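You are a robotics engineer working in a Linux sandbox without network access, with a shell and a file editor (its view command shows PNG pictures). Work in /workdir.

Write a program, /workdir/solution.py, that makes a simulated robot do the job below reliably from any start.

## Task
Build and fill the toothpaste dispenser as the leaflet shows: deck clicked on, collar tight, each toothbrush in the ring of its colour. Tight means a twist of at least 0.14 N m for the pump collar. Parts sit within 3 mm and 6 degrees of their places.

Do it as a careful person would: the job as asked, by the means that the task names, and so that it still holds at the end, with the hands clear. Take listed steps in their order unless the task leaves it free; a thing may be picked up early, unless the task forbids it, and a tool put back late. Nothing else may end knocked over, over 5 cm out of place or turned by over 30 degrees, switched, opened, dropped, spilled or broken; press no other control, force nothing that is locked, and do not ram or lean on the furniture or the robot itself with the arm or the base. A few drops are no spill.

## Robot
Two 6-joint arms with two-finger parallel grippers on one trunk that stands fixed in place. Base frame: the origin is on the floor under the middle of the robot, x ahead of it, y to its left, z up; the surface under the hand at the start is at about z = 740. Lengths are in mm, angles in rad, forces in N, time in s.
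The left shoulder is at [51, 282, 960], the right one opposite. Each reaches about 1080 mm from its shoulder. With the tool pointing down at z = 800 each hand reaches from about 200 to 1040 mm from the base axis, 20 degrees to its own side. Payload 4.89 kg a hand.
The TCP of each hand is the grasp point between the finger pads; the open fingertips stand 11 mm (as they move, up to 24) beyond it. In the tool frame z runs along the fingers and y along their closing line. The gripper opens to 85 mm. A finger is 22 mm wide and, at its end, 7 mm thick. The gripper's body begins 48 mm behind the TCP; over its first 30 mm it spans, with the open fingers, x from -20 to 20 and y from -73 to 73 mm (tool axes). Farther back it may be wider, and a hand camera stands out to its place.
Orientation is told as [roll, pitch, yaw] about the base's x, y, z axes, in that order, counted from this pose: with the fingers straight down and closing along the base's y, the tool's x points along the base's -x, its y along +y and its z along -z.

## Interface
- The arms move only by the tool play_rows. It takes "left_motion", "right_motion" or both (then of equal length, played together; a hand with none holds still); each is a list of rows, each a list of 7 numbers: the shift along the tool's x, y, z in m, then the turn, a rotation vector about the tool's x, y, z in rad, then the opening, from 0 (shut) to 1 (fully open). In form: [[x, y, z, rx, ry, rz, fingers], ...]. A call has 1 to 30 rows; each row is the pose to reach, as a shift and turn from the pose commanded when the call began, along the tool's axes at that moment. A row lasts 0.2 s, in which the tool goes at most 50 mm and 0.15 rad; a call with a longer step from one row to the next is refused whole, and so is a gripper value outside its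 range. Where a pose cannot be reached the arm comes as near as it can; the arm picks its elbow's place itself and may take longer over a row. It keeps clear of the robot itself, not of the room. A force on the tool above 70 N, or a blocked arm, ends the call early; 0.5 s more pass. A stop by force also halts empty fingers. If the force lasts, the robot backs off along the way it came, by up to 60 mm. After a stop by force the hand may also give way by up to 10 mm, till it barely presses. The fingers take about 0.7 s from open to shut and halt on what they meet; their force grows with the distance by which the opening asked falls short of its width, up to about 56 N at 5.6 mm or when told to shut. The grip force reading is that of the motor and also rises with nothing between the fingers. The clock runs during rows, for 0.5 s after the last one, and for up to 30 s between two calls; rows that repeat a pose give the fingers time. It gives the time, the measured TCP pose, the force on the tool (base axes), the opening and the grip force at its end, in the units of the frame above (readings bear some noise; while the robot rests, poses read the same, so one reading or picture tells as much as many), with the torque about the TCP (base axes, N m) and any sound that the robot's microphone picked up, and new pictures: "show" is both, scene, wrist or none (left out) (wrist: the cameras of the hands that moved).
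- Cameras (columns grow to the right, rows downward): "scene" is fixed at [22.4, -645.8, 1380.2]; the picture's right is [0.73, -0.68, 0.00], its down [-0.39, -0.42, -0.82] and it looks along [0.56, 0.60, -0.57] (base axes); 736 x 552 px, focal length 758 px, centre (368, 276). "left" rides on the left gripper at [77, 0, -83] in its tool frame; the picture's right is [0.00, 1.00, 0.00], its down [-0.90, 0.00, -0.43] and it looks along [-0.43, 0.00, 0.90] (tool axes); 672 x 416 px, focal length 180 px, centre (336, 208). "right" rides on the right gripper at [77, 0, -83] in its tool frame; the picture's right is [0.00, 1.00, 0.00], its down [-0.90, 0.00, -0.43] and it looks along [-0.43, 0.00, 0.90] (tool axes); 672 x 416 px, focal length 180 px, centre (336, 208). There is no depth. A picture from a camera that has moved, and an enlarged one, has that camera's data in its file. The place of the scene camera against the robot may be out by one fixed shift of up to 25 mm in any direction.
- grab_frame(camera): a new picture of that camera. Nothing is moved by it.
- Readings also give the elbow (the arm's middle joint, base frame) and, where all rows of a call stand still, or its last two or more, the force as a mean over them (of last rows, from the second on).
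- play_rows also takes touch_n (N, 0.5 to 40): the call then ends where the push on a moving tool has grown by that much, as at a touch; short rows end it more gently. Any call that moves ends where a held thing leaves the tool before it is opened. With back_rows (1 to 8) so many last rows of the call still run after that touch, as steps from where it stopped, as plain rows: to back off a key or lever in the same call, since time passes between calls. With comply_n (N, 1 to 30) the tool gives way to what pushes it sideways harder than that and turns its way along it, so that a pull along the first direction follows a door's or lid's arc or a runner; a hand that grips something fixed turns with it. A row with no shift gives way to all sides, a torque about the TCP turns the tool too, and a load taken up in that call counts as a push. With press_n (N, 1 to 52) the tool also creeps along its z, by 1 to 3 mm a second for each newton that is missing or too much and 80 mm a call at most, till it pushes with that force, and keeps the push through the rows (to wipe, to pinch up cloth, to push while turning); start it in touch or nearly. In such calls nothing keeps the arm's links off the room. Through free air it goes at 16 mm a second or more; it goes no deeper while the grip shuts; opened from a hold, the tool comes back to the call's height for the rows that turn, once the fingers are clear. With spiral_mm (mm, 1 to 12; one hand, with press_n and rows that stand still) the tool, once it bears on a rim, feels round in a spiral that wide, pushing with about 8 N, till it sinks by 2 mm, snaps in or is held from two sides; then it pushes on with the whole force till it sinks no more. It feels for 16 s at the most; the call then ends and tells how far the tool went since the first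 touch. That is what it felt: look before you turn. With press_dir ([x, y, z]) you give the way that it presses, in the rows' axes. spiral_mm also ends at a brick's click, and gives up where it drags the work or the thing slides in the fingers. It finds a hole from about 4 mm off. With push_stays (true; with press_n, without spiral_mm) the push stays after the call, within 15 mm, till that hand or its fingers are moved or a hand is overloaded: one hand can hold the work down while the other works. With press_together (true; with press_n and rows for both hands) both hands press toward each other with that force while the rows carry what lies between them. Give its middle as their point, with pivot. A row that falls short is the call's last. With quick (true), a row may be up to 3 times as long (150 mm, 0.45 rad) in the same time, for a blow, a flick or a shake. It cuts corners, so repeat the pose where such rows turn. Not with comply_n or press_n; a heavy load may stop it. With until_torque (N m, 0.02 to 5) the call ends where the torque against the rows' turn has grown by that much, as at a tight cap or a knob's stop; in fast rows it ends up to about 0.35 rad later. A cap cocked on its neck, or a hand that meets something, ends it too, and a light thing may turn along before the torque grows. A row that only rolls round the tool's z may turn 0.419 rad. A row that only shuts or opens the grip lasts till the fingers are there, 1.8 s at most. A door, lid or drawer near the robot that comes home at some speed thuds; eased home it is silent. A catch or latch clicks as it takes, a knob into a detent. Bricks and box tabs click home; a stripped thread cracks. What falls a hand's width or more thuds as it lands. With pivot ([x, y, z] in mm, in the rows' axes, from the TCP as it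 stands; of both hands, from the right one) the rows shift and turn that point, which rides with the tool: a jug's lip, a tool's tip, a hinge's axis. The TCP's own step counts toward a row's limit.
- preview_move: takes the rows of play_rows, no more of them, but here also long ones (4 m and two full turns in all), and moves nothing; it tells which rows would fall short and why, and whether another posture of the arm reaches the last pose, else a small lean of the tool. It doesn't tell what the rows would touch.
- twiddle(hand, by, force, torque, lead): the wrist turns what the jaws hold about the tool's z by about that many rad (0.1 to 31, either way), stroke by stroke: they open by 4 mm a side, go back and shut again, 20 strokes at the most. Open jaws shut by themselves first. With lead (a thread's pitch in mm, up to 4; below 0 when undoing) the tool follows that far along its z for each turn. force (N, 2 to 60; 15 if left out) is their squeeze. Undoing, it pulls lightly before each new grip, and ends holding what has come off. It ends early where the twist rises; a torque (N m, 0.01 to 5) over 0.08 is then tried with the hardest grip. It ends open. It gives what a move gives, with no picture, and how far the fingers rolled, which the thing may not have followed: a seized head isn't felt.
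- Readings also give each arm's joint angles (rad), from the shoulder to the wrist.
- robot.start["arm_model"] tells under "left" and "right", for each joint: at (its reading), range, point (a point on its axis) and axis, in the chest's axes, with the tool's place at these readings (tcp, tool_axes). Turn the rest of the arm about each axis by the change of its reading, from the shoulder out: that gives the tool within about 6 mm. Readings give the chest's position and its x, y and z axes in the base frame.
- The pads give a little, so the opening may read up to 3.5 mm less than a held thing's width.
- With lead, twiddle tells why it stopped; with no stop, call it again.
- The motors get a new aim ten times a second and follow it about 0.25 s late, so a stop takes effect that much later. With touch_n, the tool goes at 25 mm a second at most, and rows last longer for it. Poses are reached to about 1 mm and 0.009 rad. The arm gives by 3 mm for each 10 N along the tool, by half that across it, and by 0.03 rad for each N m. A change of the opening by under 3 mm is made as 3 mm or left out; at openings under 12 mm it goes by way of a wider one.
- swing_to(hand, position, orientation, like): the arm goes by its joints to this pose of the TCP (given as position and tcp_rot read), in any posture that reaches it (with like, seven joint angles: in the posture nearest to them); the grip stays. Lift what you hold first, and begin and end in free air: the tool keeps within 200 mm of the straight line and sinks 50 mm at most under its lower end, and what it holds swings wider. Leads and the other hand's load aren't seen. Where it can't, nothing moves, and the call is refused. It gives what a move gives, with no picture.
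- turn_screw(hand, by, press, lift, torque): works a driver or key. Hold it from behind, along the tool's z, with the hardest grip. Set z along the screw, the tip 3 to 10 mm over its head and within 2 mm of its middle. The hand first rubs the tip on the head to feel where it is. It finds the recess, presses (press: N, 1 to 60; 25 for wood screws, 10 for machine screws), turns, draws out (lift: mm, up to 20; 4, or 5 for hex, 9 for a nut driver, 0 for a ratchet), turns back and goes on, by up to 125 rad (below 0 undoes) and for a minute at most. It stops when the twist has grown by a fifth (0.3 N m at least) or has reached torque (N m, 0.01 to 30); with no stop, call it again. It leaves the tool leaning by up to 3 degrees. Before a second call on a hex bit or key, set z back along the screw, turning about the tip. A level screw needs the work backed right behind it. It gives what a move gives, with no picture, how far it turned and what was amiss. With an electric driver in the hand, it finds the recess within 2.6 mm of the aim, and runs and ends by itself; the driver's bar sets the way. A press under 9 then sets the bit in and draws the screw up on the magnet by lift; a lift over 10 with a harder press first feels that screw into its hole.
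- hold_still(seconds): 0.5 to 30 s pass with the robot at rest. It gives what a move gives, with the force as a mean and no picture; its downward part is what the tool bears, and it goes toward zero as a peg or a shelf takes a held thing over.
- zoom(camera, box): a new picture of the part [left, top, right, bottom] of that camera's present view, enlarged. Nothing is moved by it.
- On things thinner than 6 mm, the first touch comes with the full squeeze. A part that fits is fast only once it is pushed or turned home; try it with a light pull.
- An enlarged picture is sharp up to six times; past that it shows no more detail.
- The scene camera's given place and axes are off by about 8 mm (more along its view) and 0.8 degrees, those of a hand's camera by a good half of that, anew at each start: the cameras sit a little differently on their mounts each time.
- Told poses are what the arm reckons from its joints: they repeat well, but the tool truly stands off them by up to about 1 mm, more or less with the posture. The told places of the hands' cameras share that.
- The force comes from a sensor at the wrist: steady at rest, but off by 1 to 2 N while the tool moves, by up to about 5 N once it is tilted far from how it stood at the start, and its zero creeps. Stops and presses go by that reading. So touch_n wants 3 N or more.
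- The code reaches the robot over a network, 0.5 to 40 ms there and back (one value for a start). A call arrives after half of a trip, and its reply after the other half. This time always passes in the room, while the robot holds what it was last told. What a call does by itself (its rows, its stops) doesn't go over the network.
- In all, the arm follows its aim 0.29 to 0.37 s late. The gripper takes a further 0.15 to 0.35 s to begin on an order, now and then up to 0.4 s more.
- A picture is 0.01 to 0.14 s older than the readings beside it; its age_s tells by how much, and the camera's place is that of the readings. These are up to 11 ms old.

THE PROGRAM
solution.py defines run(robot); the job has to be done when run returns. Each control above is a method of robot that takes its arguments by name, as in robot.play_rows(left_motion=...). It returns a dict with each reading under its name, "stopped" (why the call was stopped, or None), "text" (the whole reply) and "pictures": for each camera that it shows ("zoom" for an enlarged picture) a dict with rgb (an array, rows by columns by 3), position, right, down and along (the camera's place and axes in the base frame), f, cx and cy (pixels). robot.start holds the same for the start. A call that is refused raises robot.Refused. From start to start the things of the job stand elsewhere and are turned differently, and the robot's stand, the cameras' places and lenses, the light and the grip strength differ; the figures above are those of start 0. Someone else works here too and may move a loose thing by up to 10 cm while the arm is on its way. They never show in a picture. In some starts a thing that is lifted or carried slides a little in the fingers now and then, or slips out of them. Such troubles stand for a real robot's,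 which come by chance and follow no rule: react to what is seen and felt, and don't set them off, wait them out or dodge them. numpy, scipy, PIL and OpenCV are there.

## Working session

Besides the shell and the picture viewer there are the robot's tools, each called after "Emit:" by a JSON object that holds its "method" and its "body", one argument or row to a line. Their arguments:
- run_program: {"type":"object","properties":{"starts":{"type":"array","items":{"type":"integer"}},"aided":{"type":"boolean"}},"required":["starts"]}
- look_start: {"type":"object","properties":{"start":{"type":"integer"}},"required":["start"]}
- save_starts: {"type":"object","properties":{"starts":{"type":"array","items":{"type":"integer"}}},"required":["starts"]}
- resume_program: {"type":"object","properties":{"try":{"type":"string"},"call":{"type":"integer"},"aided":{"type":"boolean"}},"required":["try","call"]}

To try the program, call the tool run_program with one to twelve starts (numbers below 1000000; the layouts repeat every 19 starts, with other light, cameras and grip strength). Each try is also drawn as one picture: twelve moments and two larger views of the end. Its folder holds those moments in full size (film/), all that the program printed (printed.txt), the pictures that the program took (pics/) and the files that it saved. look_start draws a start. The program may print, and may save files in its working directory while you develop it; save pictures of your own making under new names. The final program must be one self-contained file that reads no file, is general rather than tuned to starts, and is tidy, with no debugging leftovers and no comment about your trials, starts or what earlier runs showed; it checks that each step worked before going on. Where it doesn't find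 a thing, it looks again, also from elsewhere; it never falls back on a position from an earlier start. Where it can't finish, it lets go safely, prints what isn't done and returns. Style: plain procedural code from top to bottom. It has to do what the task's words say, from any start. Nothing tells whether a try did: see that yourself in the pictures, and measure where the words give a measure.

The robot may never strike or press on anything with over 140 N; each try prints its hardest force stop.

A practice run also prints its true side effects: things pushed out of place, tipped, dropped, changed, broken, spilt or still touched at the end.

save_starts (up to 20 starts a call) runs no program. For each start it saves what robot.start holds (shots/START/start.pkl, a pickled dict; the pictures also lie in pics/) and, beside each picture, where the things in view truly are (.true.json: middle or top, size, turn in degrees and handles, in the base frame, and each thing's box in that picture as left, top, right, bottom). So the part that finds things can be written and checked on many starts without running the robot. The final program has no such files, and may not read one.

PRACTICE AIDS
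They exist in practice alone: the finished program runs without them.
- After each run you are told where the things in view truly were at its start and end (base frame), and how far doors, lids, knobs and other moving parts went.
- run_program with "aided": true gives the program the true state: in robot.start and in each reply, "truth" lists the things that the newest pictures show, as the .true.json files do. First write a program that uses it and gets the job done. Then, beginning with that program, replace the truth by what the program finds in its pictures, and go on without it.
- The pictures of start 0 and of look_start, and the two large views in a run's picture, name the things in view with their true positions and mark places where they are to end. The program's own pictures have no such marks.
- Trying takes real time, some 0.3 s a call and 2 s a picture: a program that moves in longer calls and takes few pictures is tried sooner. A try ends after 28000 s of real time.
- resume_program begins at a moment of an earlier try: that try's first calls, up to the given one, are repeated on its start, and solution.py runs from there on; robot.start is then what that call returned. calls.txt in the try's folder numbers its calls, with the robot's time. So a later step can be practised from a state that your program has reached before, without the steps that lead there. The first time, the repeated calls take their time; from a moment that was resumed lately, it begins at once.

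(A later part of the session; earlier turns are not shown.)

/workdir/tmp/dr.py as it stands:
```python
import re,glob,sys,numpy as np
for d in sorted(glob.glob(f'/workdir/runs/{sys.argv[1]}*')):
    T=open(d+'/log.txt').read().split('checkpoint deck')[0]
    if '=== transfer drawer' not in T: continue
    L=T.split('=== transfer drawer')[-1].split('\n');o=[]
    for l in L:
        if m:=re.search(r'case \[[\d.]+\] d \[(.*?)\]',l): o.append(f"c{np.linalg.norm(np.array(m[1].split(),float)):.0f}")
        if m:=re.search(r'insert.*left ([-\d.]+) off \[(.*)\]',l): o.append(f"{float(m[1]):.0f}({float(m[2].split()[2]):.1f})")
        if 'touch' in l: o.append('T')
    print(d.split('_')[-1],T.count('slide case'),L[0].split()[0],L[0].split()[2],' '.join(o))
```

Emit:
{"method": "run_program", "body": {
  "starts": [81,104,114,71,66,72,127,16],
  "aided": true
}}

```text
start 81: the program ran to its end; ended at 295 s after 143 calls; force stops 0; side effects: none; picture: runs/034_start81/film.png
truly, at the start (base frame, mm): dispenser case middle [593.0, 14.0, 771.0], turned -86.0 degrees; brush rest middle [750.0, 310.0, 767.0], turned -81.0 degrees; paste pump middle [620.0, 283.0, 781.0], turned 77.0 degrees; push paddle middle [452.0, 372.0, 772.0], turned -94.0 degrees; floss drawer middle [469.0, 259.0, 755.0], turned -141.0 degrees; mint toothpaste middle [707.0, 111.0, 753.0], turned -179.0 degrees; red toothbrush middle [691.0, -351.0, 837.0], turned -61.0 degrees; yellow toothbrush middle [647.0, -273.0, 837.0], turned -61.0 degrees; green toothbrush middle [713.0, -391.0, 837.0], turned -61.0 degrees; blue toothbrush middle [669.0, -312.0, 837.0], turned -61.0 degrees; small beaker middle [546.0, -195.0, 779.0], turned 30.0 degrees; small beaker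 middle [414.0, -111.0, 779.0], turned 104.0 degrees; soap holder middle [493.0, -296.0, 748.0], turned -1.0 degrees; amber soap middle [430.0, -362.0, 752.0], turned 7.0 degrees; top deck middle [430.0, 65.0, 756.0], turned -88.0 degrees; pump collar middle [639.0, 429.0, 748.0], turned -162.0 degrees
truly, at the end (base frame, mm): dispenser case middle [596.0, 15.0, 771.0], turned -85.0 degrees; brush rest middle [750.0, 310.0, 767.0], turned -81.0 degrees; paste pump middle [620.0, 283.0, 781.0], turned 77.0 degrees; push paddle middle [452.0, 372.0, 772.0], turned -94.0 degrees; floss drawer middle [561.0, -48.0, 759.0], turned -85.0 degrees; mint toothpaste middle [707.0, 111.0, 753.0], turned -179.0 degrees; red toothbrush middle [691.0, -351.0, 837.0], turned -61.0 degrees; yellow toothbrush middle [647.0, -273.0, 837.0], turned -61.0 degrees; green toothbrush middle [713.0, -391.0, 837.0], turned -61.0 degrees; blue toothbrush middle [669.0, -312.0, 837.0], turned -61.0 degrees; small beaker middle [546.0, -195.0, 779.0], turned 30.0 degrees; small beaker middle [414.0, -111.0, 779.0], turned 104.0 degrees; soap holder middle [493.0, -296.0, 748.0], turned -1.0 degrees; amber soap middle [430.0, -362.0, 752.0], turned 7.0 degrees; top deck middle [526.0, 555.0, 756.0], turned 0.0 degrees; pump collar middle [639.0, 429.0, 748.0], turned -162.0 degrees
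The dispenser is built and filled.

start 104: the program ran to its end; ended at 280 s after 131 calls; force stops 0; side effects: none; picture: runs/034_start104/film.png
truly, at the start (base frame, mm): dispenser case middle [773.0, -212.0, 771.0], turned 79.0 degrees; brush rest middle [898.0, -21.0, 767.0], turned 85.0 degrees; paste pump middle [906.0, 262.0, 781.0], turned 28.0 degrees; push paddle middle [566.0, 259.0, 772.0], turned -107.0 degrees; floss drawer middle [703.0, 103.0, 755.0], turned -58.0 degrees; mint toothpaste middle [873.0, 111.0, 753.0], turned 96.0 degrees; red toothbrush middle [872.0, -489.0, 837.0], turned -86.0 degrees; yellow toothbrush middle [866.0, -399.0, 837.0], turned -86.0 degrees; green toothbrush middle [875.0, -534.0, 837.0], turned -86.0 degrees; blue toothbrush middle [869.0, -444.0, 837.0], turned -86.0 degrees; small beaker middle [802.0, -615.0, 779.0], turned 150.0 degrees; small beaker middle [712.0, -503.0, 779.0], turned 12.0 degrees; soap holder middle [571.0, -468.0, 748.0], turned -34.0 degrees; amber soap middle [676.0, -573.0, 752.0], turned 176.0 degrees; top deck middle [601.0, -192.0, 756.0], turned -90.0 degrees; pump collar middle [668.0, -23.0, 748.0], turned -97.0 degrees
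truly, at the end (base frame, mm): dispenser case middle [759.0, -216.0, 771.0], turned 79.0 degrees; brush rest middle [898.0, -21.0, 767.0], turned 85.0 degrees; paste pump middle [906.0, 262.0, 781.0], turned 28.0 degrees; push paddle middle [566.0, 259.0, 772.0], turned -107.0 degrees; floss drawer middle [809.0, -164.0, 759.0], turned 79.0 degrees; mint toothpaste middle [873.0, 111.0, 753.0], turned 96.0 degrees; red toothbrush middle [872.0, -489.0, 837.0], turned -86.0 degrees; yellow toothbrush middle [866.0, -399.0, 837.0], turned -86.0 degrees; green toothbrush middle [875.0, -534.0, 837.0], turned -86.0 degrees; blue toothbrush middle [869.0, -444.0, 837.0], turned -86.0 degrees; small beaker middle [802.0, -615.0, 779.0], turned 150.0 degrees; small beaker middle [712.0, -503.0, 779.0], turned 12.0 degrees; soap holder middle [571.0, -468.0, 748.0], turned -34.0 degrees; amber soap middle [676.0, -573.0, 752.0], turned 176.0 degrees; top deck middle [601.0, -192.0, 756.0], turned -90.0 degrees; pump collar middle [668.0, -23.0, 748.0], turned -97.0 degrees
The dispenser is built and filled.

start 114: the program ran to its end; ended at 278 s after 135 calls; force stops 0; side effects: none; picture: runs/034_start114/film.png
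truly, at the start (base frame, mm): dispenser case middle [566.0, 4.0, 771.0], turned 87.0 degrees; brush rest middle [395.0, 214.0, 767.0], turned -14.0 degrees; paste pump middle [513.0, 179.0, 781.0], turned -18.0 degrees; push paddle middle [437.0, 380.0, 772.0], turned -57.0 degrees; floss drawer middle [537.0, 261.0, 755.0], turned 65.0 degrees; mint toothpaste middle [682.0, 188.0, 753.0], turned -7.0 degrees; red toothbrush middle [611.0, -359.0, 837.0], turned -116.0 degrees; yellow toothbrush middle [650.0, -278.0, 837.0], turned -116.0 degrees; green toothbrush middle [591.0, -400.0, 837.0], turned -116.0 degrees; blue toothbrush middle [630.0, -319.0, 837.0], turned -116.0 degrees; small beaker middle [392.0, -206.0, 779.0], turned 122.0 degrees; small beaker middle [377.0, -291.0, 779.0], turned 1.0 degrees; soap holder middle [467.0, -319.0, 748.0], turned 86.0 degrees; amber soap middle [509.0, -231.0, 752.0], turned 131.0 degrees; top deck middle [395.0, -3.0, 756.0], turned -88.0 degrees; pump collar middle [756.0, 320.0, 748.0], turned -63.0 degrees
truly, at the end (base frame, mm): dispenser case middle [564.0, 4.0, 771.0], turned 87.0 degrees; brush rest middle [395.0, 214.0, 767.0], turned -14.0 degrees; paste pump middle [513.0, 179.0, 781.0], turned -18.0 degrees; push paddle middle [437.0, 380.0, 772.0], turned -57.0 degrees; floss drawer middle [606.0, 62.0, 759.0], turned 87.0 degrees; mint toothpaste middle [682.0, 188.0, 753.0], turned -7.0 degrees; red toothbrush middle [611.0, -359.0, 837.0], turned -116.0 degrees; yellow toothbrush middle [650.0, -278.0, 837.0], turned -116.0 degrees; green toothbrush middle [591.0, -400.0, 837.0], turned -116.0 degrees; blue toothbrush middle [630.0, -319.0, 837.0], turned -116.0 degrees; small beaker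 middle [392.0, -206.0, 779.0], turned 122.0 degrees; small beaker middle [377.0, -291.0, 779.0], turned 1.0 degrees; soap holder middle [467.0, -319.0, 748.0], turned 86.0 degrees; amber soap middle [509.0, -231.0, 752.0], turned 131.0 degrees; top deck middle [395.0, -3.0, 756.0], turned -88.0 degrees; pump collar middle [756.0, 320.0, 748.0], turned -63.0 degrees
The dispenser is built and filled.

start 71: the program ran to its end; ended at 269 s after 131 calls; force stops 0; side effects: none; picture: runs/034_start71/film.png
truly, at the start (base frame, mm): dispenser case middle [665.0, -69.0, 771.0], turned 93.0 degrees; brush rest middle [712.0, 227.0, 767.0], turned -95.0 degrees; paste pump middle [805.0, 117.0, 781.0], turned 36.0 degrees; push paddle middle [528.0, 203.0, 772.0], turned -87.0 degrees; floss drawer middle [496.0, 41.0, 755.0], turned -6.0 degrees; mint toothpaste middle [648.0, 132.0, 753.0], turned -65.0 degrees; red toothbrush middle [749.0, -334.0, 837.0], turned -71.0 degrees; yellow toothbrush middle [719.0, -249.0, 837.0], turned -71.0 degrees; green toothbrush middle [764.0, -377.0, 837.0], turned -71.0 degrees; blue toothbrush middle [734.0, -292.0, 837.0], turned -71.0 degrees; small beaker middle [528.0, -325.0, 779.0], turned -73.0 degrees; small beaker middle [492.0, -495.0, 779.0], turned -81.0 degrees; soap holder middle [605.0, -427.0, 748.0], turned -140.0 degrees; amber soap middle [645.0, -577.0, 752.0], turned 132.0 degrees; top deck middle [503.0, -144.0, 756.0], turned -94.0 degrees; pump collar middle [455.0, 195.0, 748.0], turned 117.0 degrees
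truly, at the end (base frame, mm): dispenser case middle [651.0, -70.0, 771.0], turned 93.0 degrees; brush rest middle [712.0, 227.0, 767.0], turned -95.0 degrees; paste pump middle [805.0, 117.0, 781.0], turned 36.0 degrees; push paddle middle [528.0, 203.0, 772.0], turned -87.0 degrees; floss drawer middle [687.0, -8.0, 759.0], turned 93.0 degrees; mint toothpaste middle [648.0, 132.0, 753.0], turned -65.0 degrees; red toothbrush middle [749.0, -334.0, 837.0], turned -71.0 degrees; yellow toothbrush middle [719.0, -249.0, 837.0], turned -71.0 degrees; green toothbrush middle [764.0, -377.0, 837.0], turned -71.0 degrees; blue toothbrush middle [734.0, -292.0, 837.0], turned -71.0 degrees; small beaker middle [528.0, -325.0, 779.0], turned -73.0 degrees; small beaker middle [492.0, -495.0, 779.0], turned -81.0 degrees; soap holder middle [605.0, -427.0, 748.0], turned -140.0 degrees; amber soap middle [645.0, -577.0, 752.0], turned 132.0 degrees; top deck middle [503.0, -144.0, 756.0], turned -94.0 degrees; pump collar middle [455.0, 195.0, 748.0], turned 117.0 degrees
The dispenser is built and filled.

start 66: the program ran to its end; ended at 340 s after 160 calls; force stops 0; side effects: none; picture: runs/034_start66/film.png
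truly, at the start (base frame, mm): dispenser case middle [773.0, -212.0, 771.0], turned 79.0 degrees; brush rest middle [898.0, -21.0, 767.0], turned 85.0 degrees; paste pump middle [906.0, 262.0, 781.0], turned 28.0 degrees; push paddle middle [566.0, 259.0, 772.0], turned -107.0 degrees; floss drawer middle [703.0, 103.0, 755.0], turned -58.0 degrees; mint toothpaste middle [872.0, 111.0, 753.0], turned 96.0 degrees; red toothbrush middle [872.0, -488.0, 837.0], turned -86.0 degrees; yellow toothbrush middle [866.0, -399.0, 837.0], turned -86.0 degrees; green toothbrush middle [875.0, -533.0, 837.0], turned -86.0 degrees; blue toothbrush middle [869.0, -444.0, 837.0], turned -86.0 degrees; small beaker middle [802.0, -614.0, 779.0], turned 150.0 degrees; small beaker middle [712.0, -503.0, 779.0], turned 12.0 degrees; soap holder middle [571.0, -468.0, 748.0], turned -34.0 degrees; amber soap middle [676.0, -573.0, 752.0], turned 176.0 degrees; top deck middle [601.0, -192.0, 756.0], turned -90.0 degrees; pump collar middle [668.0, -23.0, 748.0], turned -97.0 degrees
truly, at the end (base frame, mm): dispenser case middle [762.0, -216.0, 771.0], turned 75.0 degrees; brush rest middle [898.0, -21.0, 767.0], turned 85.0 degrees; paste pump middle [906.0, 262.0, 781.0], turned 28.0 degrees; push paddle middle [566.0, 259.0, 772.0], turned -107.0 degrees; floss drawer middle [815.0, -168.0, 759.0], turned 75.0 degrees; mint toothpaste middle [872.0, 111.0, 753.0], turned 96.0 degrees; red toothbrush middle [872.0, -488.0, 837.0], turned -86.0 degrees; yellow toothbrush middle [866.0, -399.0, 837.0], turned -86.0 degrees; green toothbrush middle [875.0, -533.0, 837.0], turned -86.0 degrees; blue toothbrush middle [869.0, -444.0, 837.0], turned -86.0 degrees; small beaker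 middle [802.0, -614.0, 779.0], turned 150.0 degrees; small beaker middle [712.0, -503.0, 779.0], turned 12.0 degrees; soap holder middle [571.0, -468.0, 748.0], turned -34.0 degrees; amber soap middle [676.0, -573.0, 752.0], turned 176.0 degrees; top deck middle [574.0, -149.0, 756.0], turned -90.0 degrees; pump collar middle [668.0, -23.0, 748.0], turned -97.0 degrees
The dispenser is built and filled.

start 72: the program ran to its end; ended at 313 s after 157 calls; force stops 0; side effects: none; picture: runs/034_start72/film.png
truly, at the start (base frame, mm): dispenser case middle [746.0, -51.0, 771.0], turned -99.0 degrees; brush rest middle [890.0, 259.0, 767.0], turned 112.0 degrees; paste pump middle [527.0, 210.0, 781.0], turned 150.0 degrees; push paddle middle [588.0, 336.0, 772.0], turned -100.0 degrees; floss drawer middle [658.0, 138.0, 755.0], turned -98.0 degrees; mint toothpaste middle [761.0, 254.0, 753.0], turned 140.0 degrees; red toothbrush middle [712.0, -330.0, 837.0], turned -115.0 degrees; yellow toothbrush middle [751.0, -249.0, 837.0], turned -115.0 degrees; green toothbrush middle [693.0, -371.0, 837.0], turned -115.0 degrees; blue toothbrush middle [732.0, -290.0, 837.0], turned -115.0 degrees; small beaker middle [874.0, -392.0, 779.0], turned 75.0 degrees; small beaker middle [602.0, -475.0, 779.0], turned 100.0 degrees; soap holder middle [601.0, -330.0, 748.0], turned -39.0 degrees; amber soap middle [783.0, -459.0, 752.0], turned 171.0 degrees; top deck middle [565.0, -66.0, 756.0], turned -98.0 degrees; pump collar middle [757.0, 362.0, 748.0], turned 177.0 degrees
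truly, at the end (base frame, mm): dispenser case middle [747.0, -52.0, 771.0], turned -99.0 degrees; brush rest middle [890.0, 259.0, 767.0], turned 112.0 degrees; paste pump middle [527.0, 210.0, 781.0], turned 150.0 degrees; push paddle middle [588.0, 336.0, 772.0], turned -100.0 degrees; floss drawer middle [699.0, -106.0, 759.0], turned -99.0 degrees; mint toothpaste middle [761.0, 254.0, 753.0], turned 140.0 degrees; red toothbrush middle [712.0, -330.0, 837.0], turned -115.0 degrees; yellow toothbrush middle [751.0, -249.0, 837.0], turned -115.0 degrees; green toothbrush middle [693.0, -371.0, 837.0], turned -115.0 degrees; blue toothbrush middle [732.0, -290.0, 837.0], turned -115.0 degrees; small beaker middle [874.0, -392.0, 779.0], turned 75.0 degrees; small beaker middle [602.0, -475.0, 779.0], turned 100.0 degrees; soap holder middle [601.0, -330.0, 748.0], turned -39.0 degrees; amber soap middle [783.0, -459.0, 752.0], turned 171.0 degrees; top deck middle [780.0, -589.0, 756.0], turned -180.0 degrees; pump collar middle [757.0, 362.0, 748.0], turned 177.0 degrees
The dispenser is built and filled.

start 127: the program ran to its end; ended at 371 s after 194 calls; force stops 0; side effects: none; picture: runs/034_start127/film.png
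truly, at the start (base frame, mm): dispenser case middle [762.0, -46.0, 771.0], turned 87.0 degrees; brush rest middle [564.0, 145.0, 767.0], turned 13.0 degrees; paste pump middle [787.0, 300.0, 781.0], turned 38.0 degrees; push paddle middle [597.0, 407.0, 772.0], turned -101.0 degrees; floss drawer middle [729.0, 209.0, 755.0], turned -73.0 degrees; mint toothpaste middle [574.0, 223.0, 753.0], turned -157.0 degrees; red toothbrush middle [806.0, -321.0, 837.0], turned -91.0 degrees; yellow toothbrush middle [809.0, -231.0, 837.0], turned -92.0 degrees; green toothbrush middle [805.0, -366.0, 837.0], turned -92.0 degrees; blue toothbrush middle [807.0, -276.0, 837.0], turned -91.0 degrees; small beaker middle [616.0, -225.0, 779.0], turned -74.0 degrees; small beaker middle [733.0, -315.0, 779.0], turned -75.0 degrees; soap holder middle [897.0, -365.0, 748.0], turned -117.0 degrees; amber soap middle [840.0, -476.0, 752.0], turned 97.0 degrees; top deck middle [591.0, -30.0, 756.0], turned -96.0 degrees; pump collar middle [802.0, 130.0, 748.0], turned -91.0 degrees
truly, at the end (base frame, mm): dispenser case middle [729.0, -42.0, 771.0], turned 105.0 degrees; brush rest middle [564.0, 145.0, 767.0], turned 13.0 degrees; paste pump middle [787.0, 300.0, 781.0], turned 38.0 degrees; push paddle middle [597.0, 407.0, 772.0], turned -101.0 degrees; floss drawer middle [751.0, 26.0, 759.0], turned 105.0 degrees; mint toothpaste middle [574.0, 223.0, 753.0], turned -157.0 degrees; red toothbrush middle [806.0, -321.0, 837.0], turned -91.0 degrees; yellow toothbrush middle [809.0, -231.0, 837.0], turned -92.0 degrees; green toothbrush middle [805.0, -366.0, 837.0], turned -92.0 degrees; blue toothbrush middle [807.0, -276.0, 837.0], turned -91.0 degrees; small beaker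 middle [616.0, -225.0, 779.0], turned -74.0 degrees; small beaker middle [733.0, -315.0, 779.0], turned -75.0 degrees; soap holder middle [897.0, -365.0, 748.0], turned -117.0 degrees; amber soap middle [840.0, -476.0, 752.0], turned 97.0 degrees; top deck middle [626.0, -450.0, 756.0], turned 180.0 degrees; pump collar middle [802.0, 130.0, 748.0], turned -91.0 degrees
The dispenser is built and filled.

start 16: the program ran to its end; ended at 278 s after 133 calls; force stops 0; side effects: none; picture: runs/034_start16/film.png
truly, at the start (base frame, mm): dispenser case middle [643.0, -134.0, 771.0], turned 65.0 degrees; brush rest middle [676.0, 44.0, 767.0], turned -169.0 degrees; paste pump middle [413.0, 149.0, 781.0], turned -99.0 degrees; push paddle middle [625.0, 247.0, 772.0], turned -82.0 degrees; floss drawer middle [479.0, 47.0, 755.0], turned -19.0 degrees; mint toothpaste middle [632.0, 149.0, 753.0], turned 102.0 degrees; red toothbrush middle [678.0, -407.0, 837.0], turned -70.0 degrees; yellow toothbrush middle [648.0, -322.0, 837.0], turned -70.0 degrees; green toothbrush middle [693.0, -450.0, 837.0], turned -70.0 degrees; blue toothbrush middle [663.0, -365.0, 837.0], turned -70.0 degrees; small beaker middle [802.0, -479.0, 779.0], turned 4.0 degrees; small beaker middle [560.0, -480.0, 779.0], turned -41.0 degrees; soap holder middle [523.0, -390.0, 748.0], turned 26.0 degrees; amber soap middle [705.0, -564.0, 752.0], turned -118.0 degrees; top deck middle [447.0, -148.0, 756.0], turned -93.0 degrees; pump collar middle [433.0, 215.0, 748.0], turned -7.0 degrees
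truly, at the end (base frame, mm): dispenser case middle [634.0, -130.0, 771.0], turned 69.0 degrees; brush rest middle [676.0, 44.0, 767.0], turned -169.0 degrees; paste pump middle [413.0, 149.0, 781.0], turned -99.0 degrees; push paddle middle [625.0, 247.0, 772.0], turned -82.0 degrees; floss drawer middle [692.0, -89.0, 759.0], turned 69.0 degrees; mint toothpaste middle [632.0, 149.0, 753.0], turned 102.0 degrees; red toothbrush middle [678.0, -407.0, 837.0], turned -70.0 degrees; yellow toothbrush middle [648.0, -322.0, 837.0], turned -70.0 degrees; green toothbrush middle [693.0, -450.0, 837.0], turned -70.0 degrees; blue toothbrush middle [663.0, -365.0, 837.0], turned -70.0 degrees; small beaker middle [802.0, -479.0, 779.0], turned 4.0 degrees; small beaker middle [560.0, -480.0, 779.0], turned -41.0 degrees; soap holder middle [523.0, -390.0, 748.0], turned 26.0 degrees; amber soap middle [705.0, -564.0, 752.0], turned -118.0 degrees; top deck middle [447.0, -148.0, 756.0], turned -93.0 degrees; pump collar middle [433.0, 215.0, 748.0], turned -7.0 degrees
The dispenser is built and filled.
```

```bash
cd /workdir && ls src dev tmp | head -120 && python3 tmp/dr.py 034; grep -h thread runs/034*/log.txt | head -40
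```

```text
dev:
__pycache__
all.py
build.sh
cal0.py
cal006.pkl
cal006b.pkl
cal007.pkl
cal007b.pkl
cal009.pkl
dbg.py
drops.py
exp1.py
gt009.pkl
lib0.py
lib1.py
m.py
m3.py
m4.py
main1.py
main2.py
main3.py
mock.py
mock2.py
none.py
pm.py
rect.py
resume.py
resume_run.py

src:
00_head.py
10_shapes.py
20_parts.py
30_edges.py
40_camera.py
45_detect.py
50_arm.py
60_plan.py
65_search.py
70_look.py
80_handle.py
85_finish.py
90_run.py

tmp:
a.py
a.txt
all_searches.txt
b
b.txt
b1.py
b2.py
c1.py
cal7.py
col.py
d1.py
d2.py
d3.py
d4.py
d5.py
dr.py
e.py
e1.py
ed.py
ev.sh
f1.py
f2.py
f3.py
final_v1.py
final_v2.py
g1.py
g2.py
g3.py
g4.py
g5.py
g6.py
g7.py
g8.py
g9.py
leaf.png
lg.sh
lt.sh
m0.png
m1.png
m1.txt
m2.png
m2.txt
m3.png
mem.py
mont.py
o.png
o1.png
o2.png
o_a.png
p1.py
q.py
q2.py
r1.py
r2.py
r3.py
res.sh
s1.py
sh.py
slid.pkl
src_022
src_025
src_026
src_027
src_v1
sum.sh
sv.py
t1.py
t2.py
t3.py
tab.py
tr.py
v.sh
x1.py
x2.py
start104 1 right 42.8 c1 16(16.4) 0(0.2) c0 c1 56(-0.6) c0 45(-0.5) c0 c0
start114 0 left 36 c1 16(15.9) -0(-0.4) c0 c2 56(0.1) c0 31(0.0) c0 8(-0.1) c0 c1
start127 1 left 36 c1 16(16.3) -0(-0.4) c0 c7 65(-0.3) c0 15(15.4) -0(-0.4) c0 c1 57(-0.2) c0 32(-0.0) c0 8(0.1) c0 c1
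start16 1 right 36 c1 16(15.8) T -0(-0.2) c0 c2 57(-0.0) c0 31(0.2) c0 8(0.3) c0 c1
start66 1 right 42.8 c1 17(16.7) T -0(-0.1) c0 c0 55(-0.3) c0 43(-0.1) c0 c0
start71 1 left 36 c0 16(15.9) 0(0.0) c0 c0 55(-0.2) c0 30(-0.2) c0 8(-0.1) c0 c1
start72 0 right 36 c0 17(16.7) -0(-0.3) c0 c0 56(0.0) c0 30(0.0) T c0 11(0.0) c0 8(0.0) c0 c1
start81 0 left 36 c1 12(12.3) 0(0.1) c1 c1 57(-0.6) c0 31(0.1) c0 c1
[238s c65] thread [ 0.67 -0.09 -0.03  0.3   0.1  -0.22] [ 1.7 -0.8  0.2]
[239s c65] thread [ 0.63  0.68  0.46  0.32  0.11 -0.22] [ 0.2  0.2 -0.9]
[240s c65] thread [ 0.71  0.61  0.16  0.29 -0.06 -0.17] [-0.2  0.1 -0.1]
[242s c65] thread [ 0.83  0.9  -0.24  0.29 -0.   -0.17] [ 0.4 -0.8 -0.1]
[235s c67] thread [ 0.44 -0.21  0.09  0.01 -0.13 -0.23] [ 1.9 -0.6 -0.5]
[236s c67] thread [ 0.78  1.06  0.98  0.09  0.22 -0.11] [-1.3 -1.   1.8]
[238s c67] thread [ 0.22  0.15  0.76  0.11 -0.11 -0.11] [0.1 0.8 2.6]
[239s c67] thread [ 0.12  0.89  0.3   0.   -0.11 -0.11] [0.3 0.8 0. ]
[291s c75] thread [-0.48 -0.57 -0.24  0.13  0.01  0.07] [ 2.1  0.9 -0.4]
[292s c75] thread [-0.49 -0.29 -0.42 -0.08 -0.17  0.13] [ 0.7 -0.3 -0.4]
[293s c75] thread [-0.1  -0.17 -0.02  0.06  0.   -0.21] [ 1.2  0.4 -0.6]
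[295s c75] thread [ 0.11 -0.59 -0.12  0.06  0.   -0.1 ] [2.4 0.4 0.4]
[329s c79] thread [-0.51 -0.29 -0.2   0.01  0.4  -0.05] [ 1.2 -0.2  0. ]
[330s c79] thread [ 0.6  -0.28  0.8  -0.08  0.28 -0.05] [ 1.3 -0.4  0.5]
[331s c79] thread [ 0.05  0.02  0.87  0.12  0.11 -0.05] [ 0.7 -0.3  0.5]
[333s c79] thread [-0.18  0.45 -0.01  0.06  0.11 -0.05] [0.6 0.4 0.3]
[235s c64] thread [ 0.44 -0.59  0.    0.01 -0.02 -0.26] [ 1.6 -0.3 -1.2]
[236s c64] thread [ 0.05  0.36  1.14 -0.02 -0.   -0.09] [0.2 0.1 0.2]
[238s c64] thread [ 0.27  0.48  1.02  0.23  0.   -0.2 ] [ 0.2  0.3 -0.1]
[239s c64] thread [ 0.49 -0.32  0.26  0.11  0.   -0.15] [ 1.4 -0.4  0. ]
[296s c81] thread [ 0.37 -0.2  -0.74 -0.1  -0.19 -0.29] [ 0.1  0.3 -0.5]
[297s c81] thread [-0.31  0.16  0.53  0.21 -0.11  0.22] [2.8 0.9 1.9]
[299s c81] thread [-0.15  0.65  0.61  0.17 -0.    0.1 ] [0.8 0.2 1. ]
[301s c81] thread [-0.28 -0.39 -0.06  0.11  0.11  0.21] [ 1.3 -0.4 -0.2]
[225s c65] thread [-0.24 -0.04 -0.26 -0.16 -0.11  0.03] [ 1.9  0.4 -2.3]
[226s c65] thread [-0.19  0.23  0.74  0.03 -0.11  0.03] [ 0.9 -0.6 -0.8]
[228s c65] thread [-0.45  0.24  0.7   0.   -0.11  0.15] [ 1.2 -0.4 -0.3]
[229s c65] thread [-0.24  0.04  0.    0.   -0.11  0.03] [1.  1.1 0. ]
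[263s c73] thread [-0.84  0.18 -0.23  0.01  0.01  0.12] [-0.1 -0.1 -0.5]
[264s c73] thread [-0.49 -0.16  1.1   0.21  0.    0.12] [ 0.1 -0.3  0.3]
[265s c73] thread [ 0.13 -0.14  0.86  0.11  0.    0.12] [-0.9  0.7  1.2]
[267s c73] thread [-0.28 -0.44  0.2   0.   -0.06  0.12] [ 0.3 -0.2 -0.1]
[250s c72] thread [-0.1  -0.95 -0.28  0.01  0.01  0.08] [-2.   0.6 -0.1]
[252s c72] thread [ 0.28  0.03  0.7   0.21 -0.16  0.03] [0.7 1.4 0.7]
[253s c72] thread [-0.17 -0.18  0.48  0.29  0.11  0.04] [0.1 0.2 0.7]
[255s c72] thread [ 0.01 -0.48 -0.22  0.29  0.    0.08] [ 0.1  0.8 -0.1]
```

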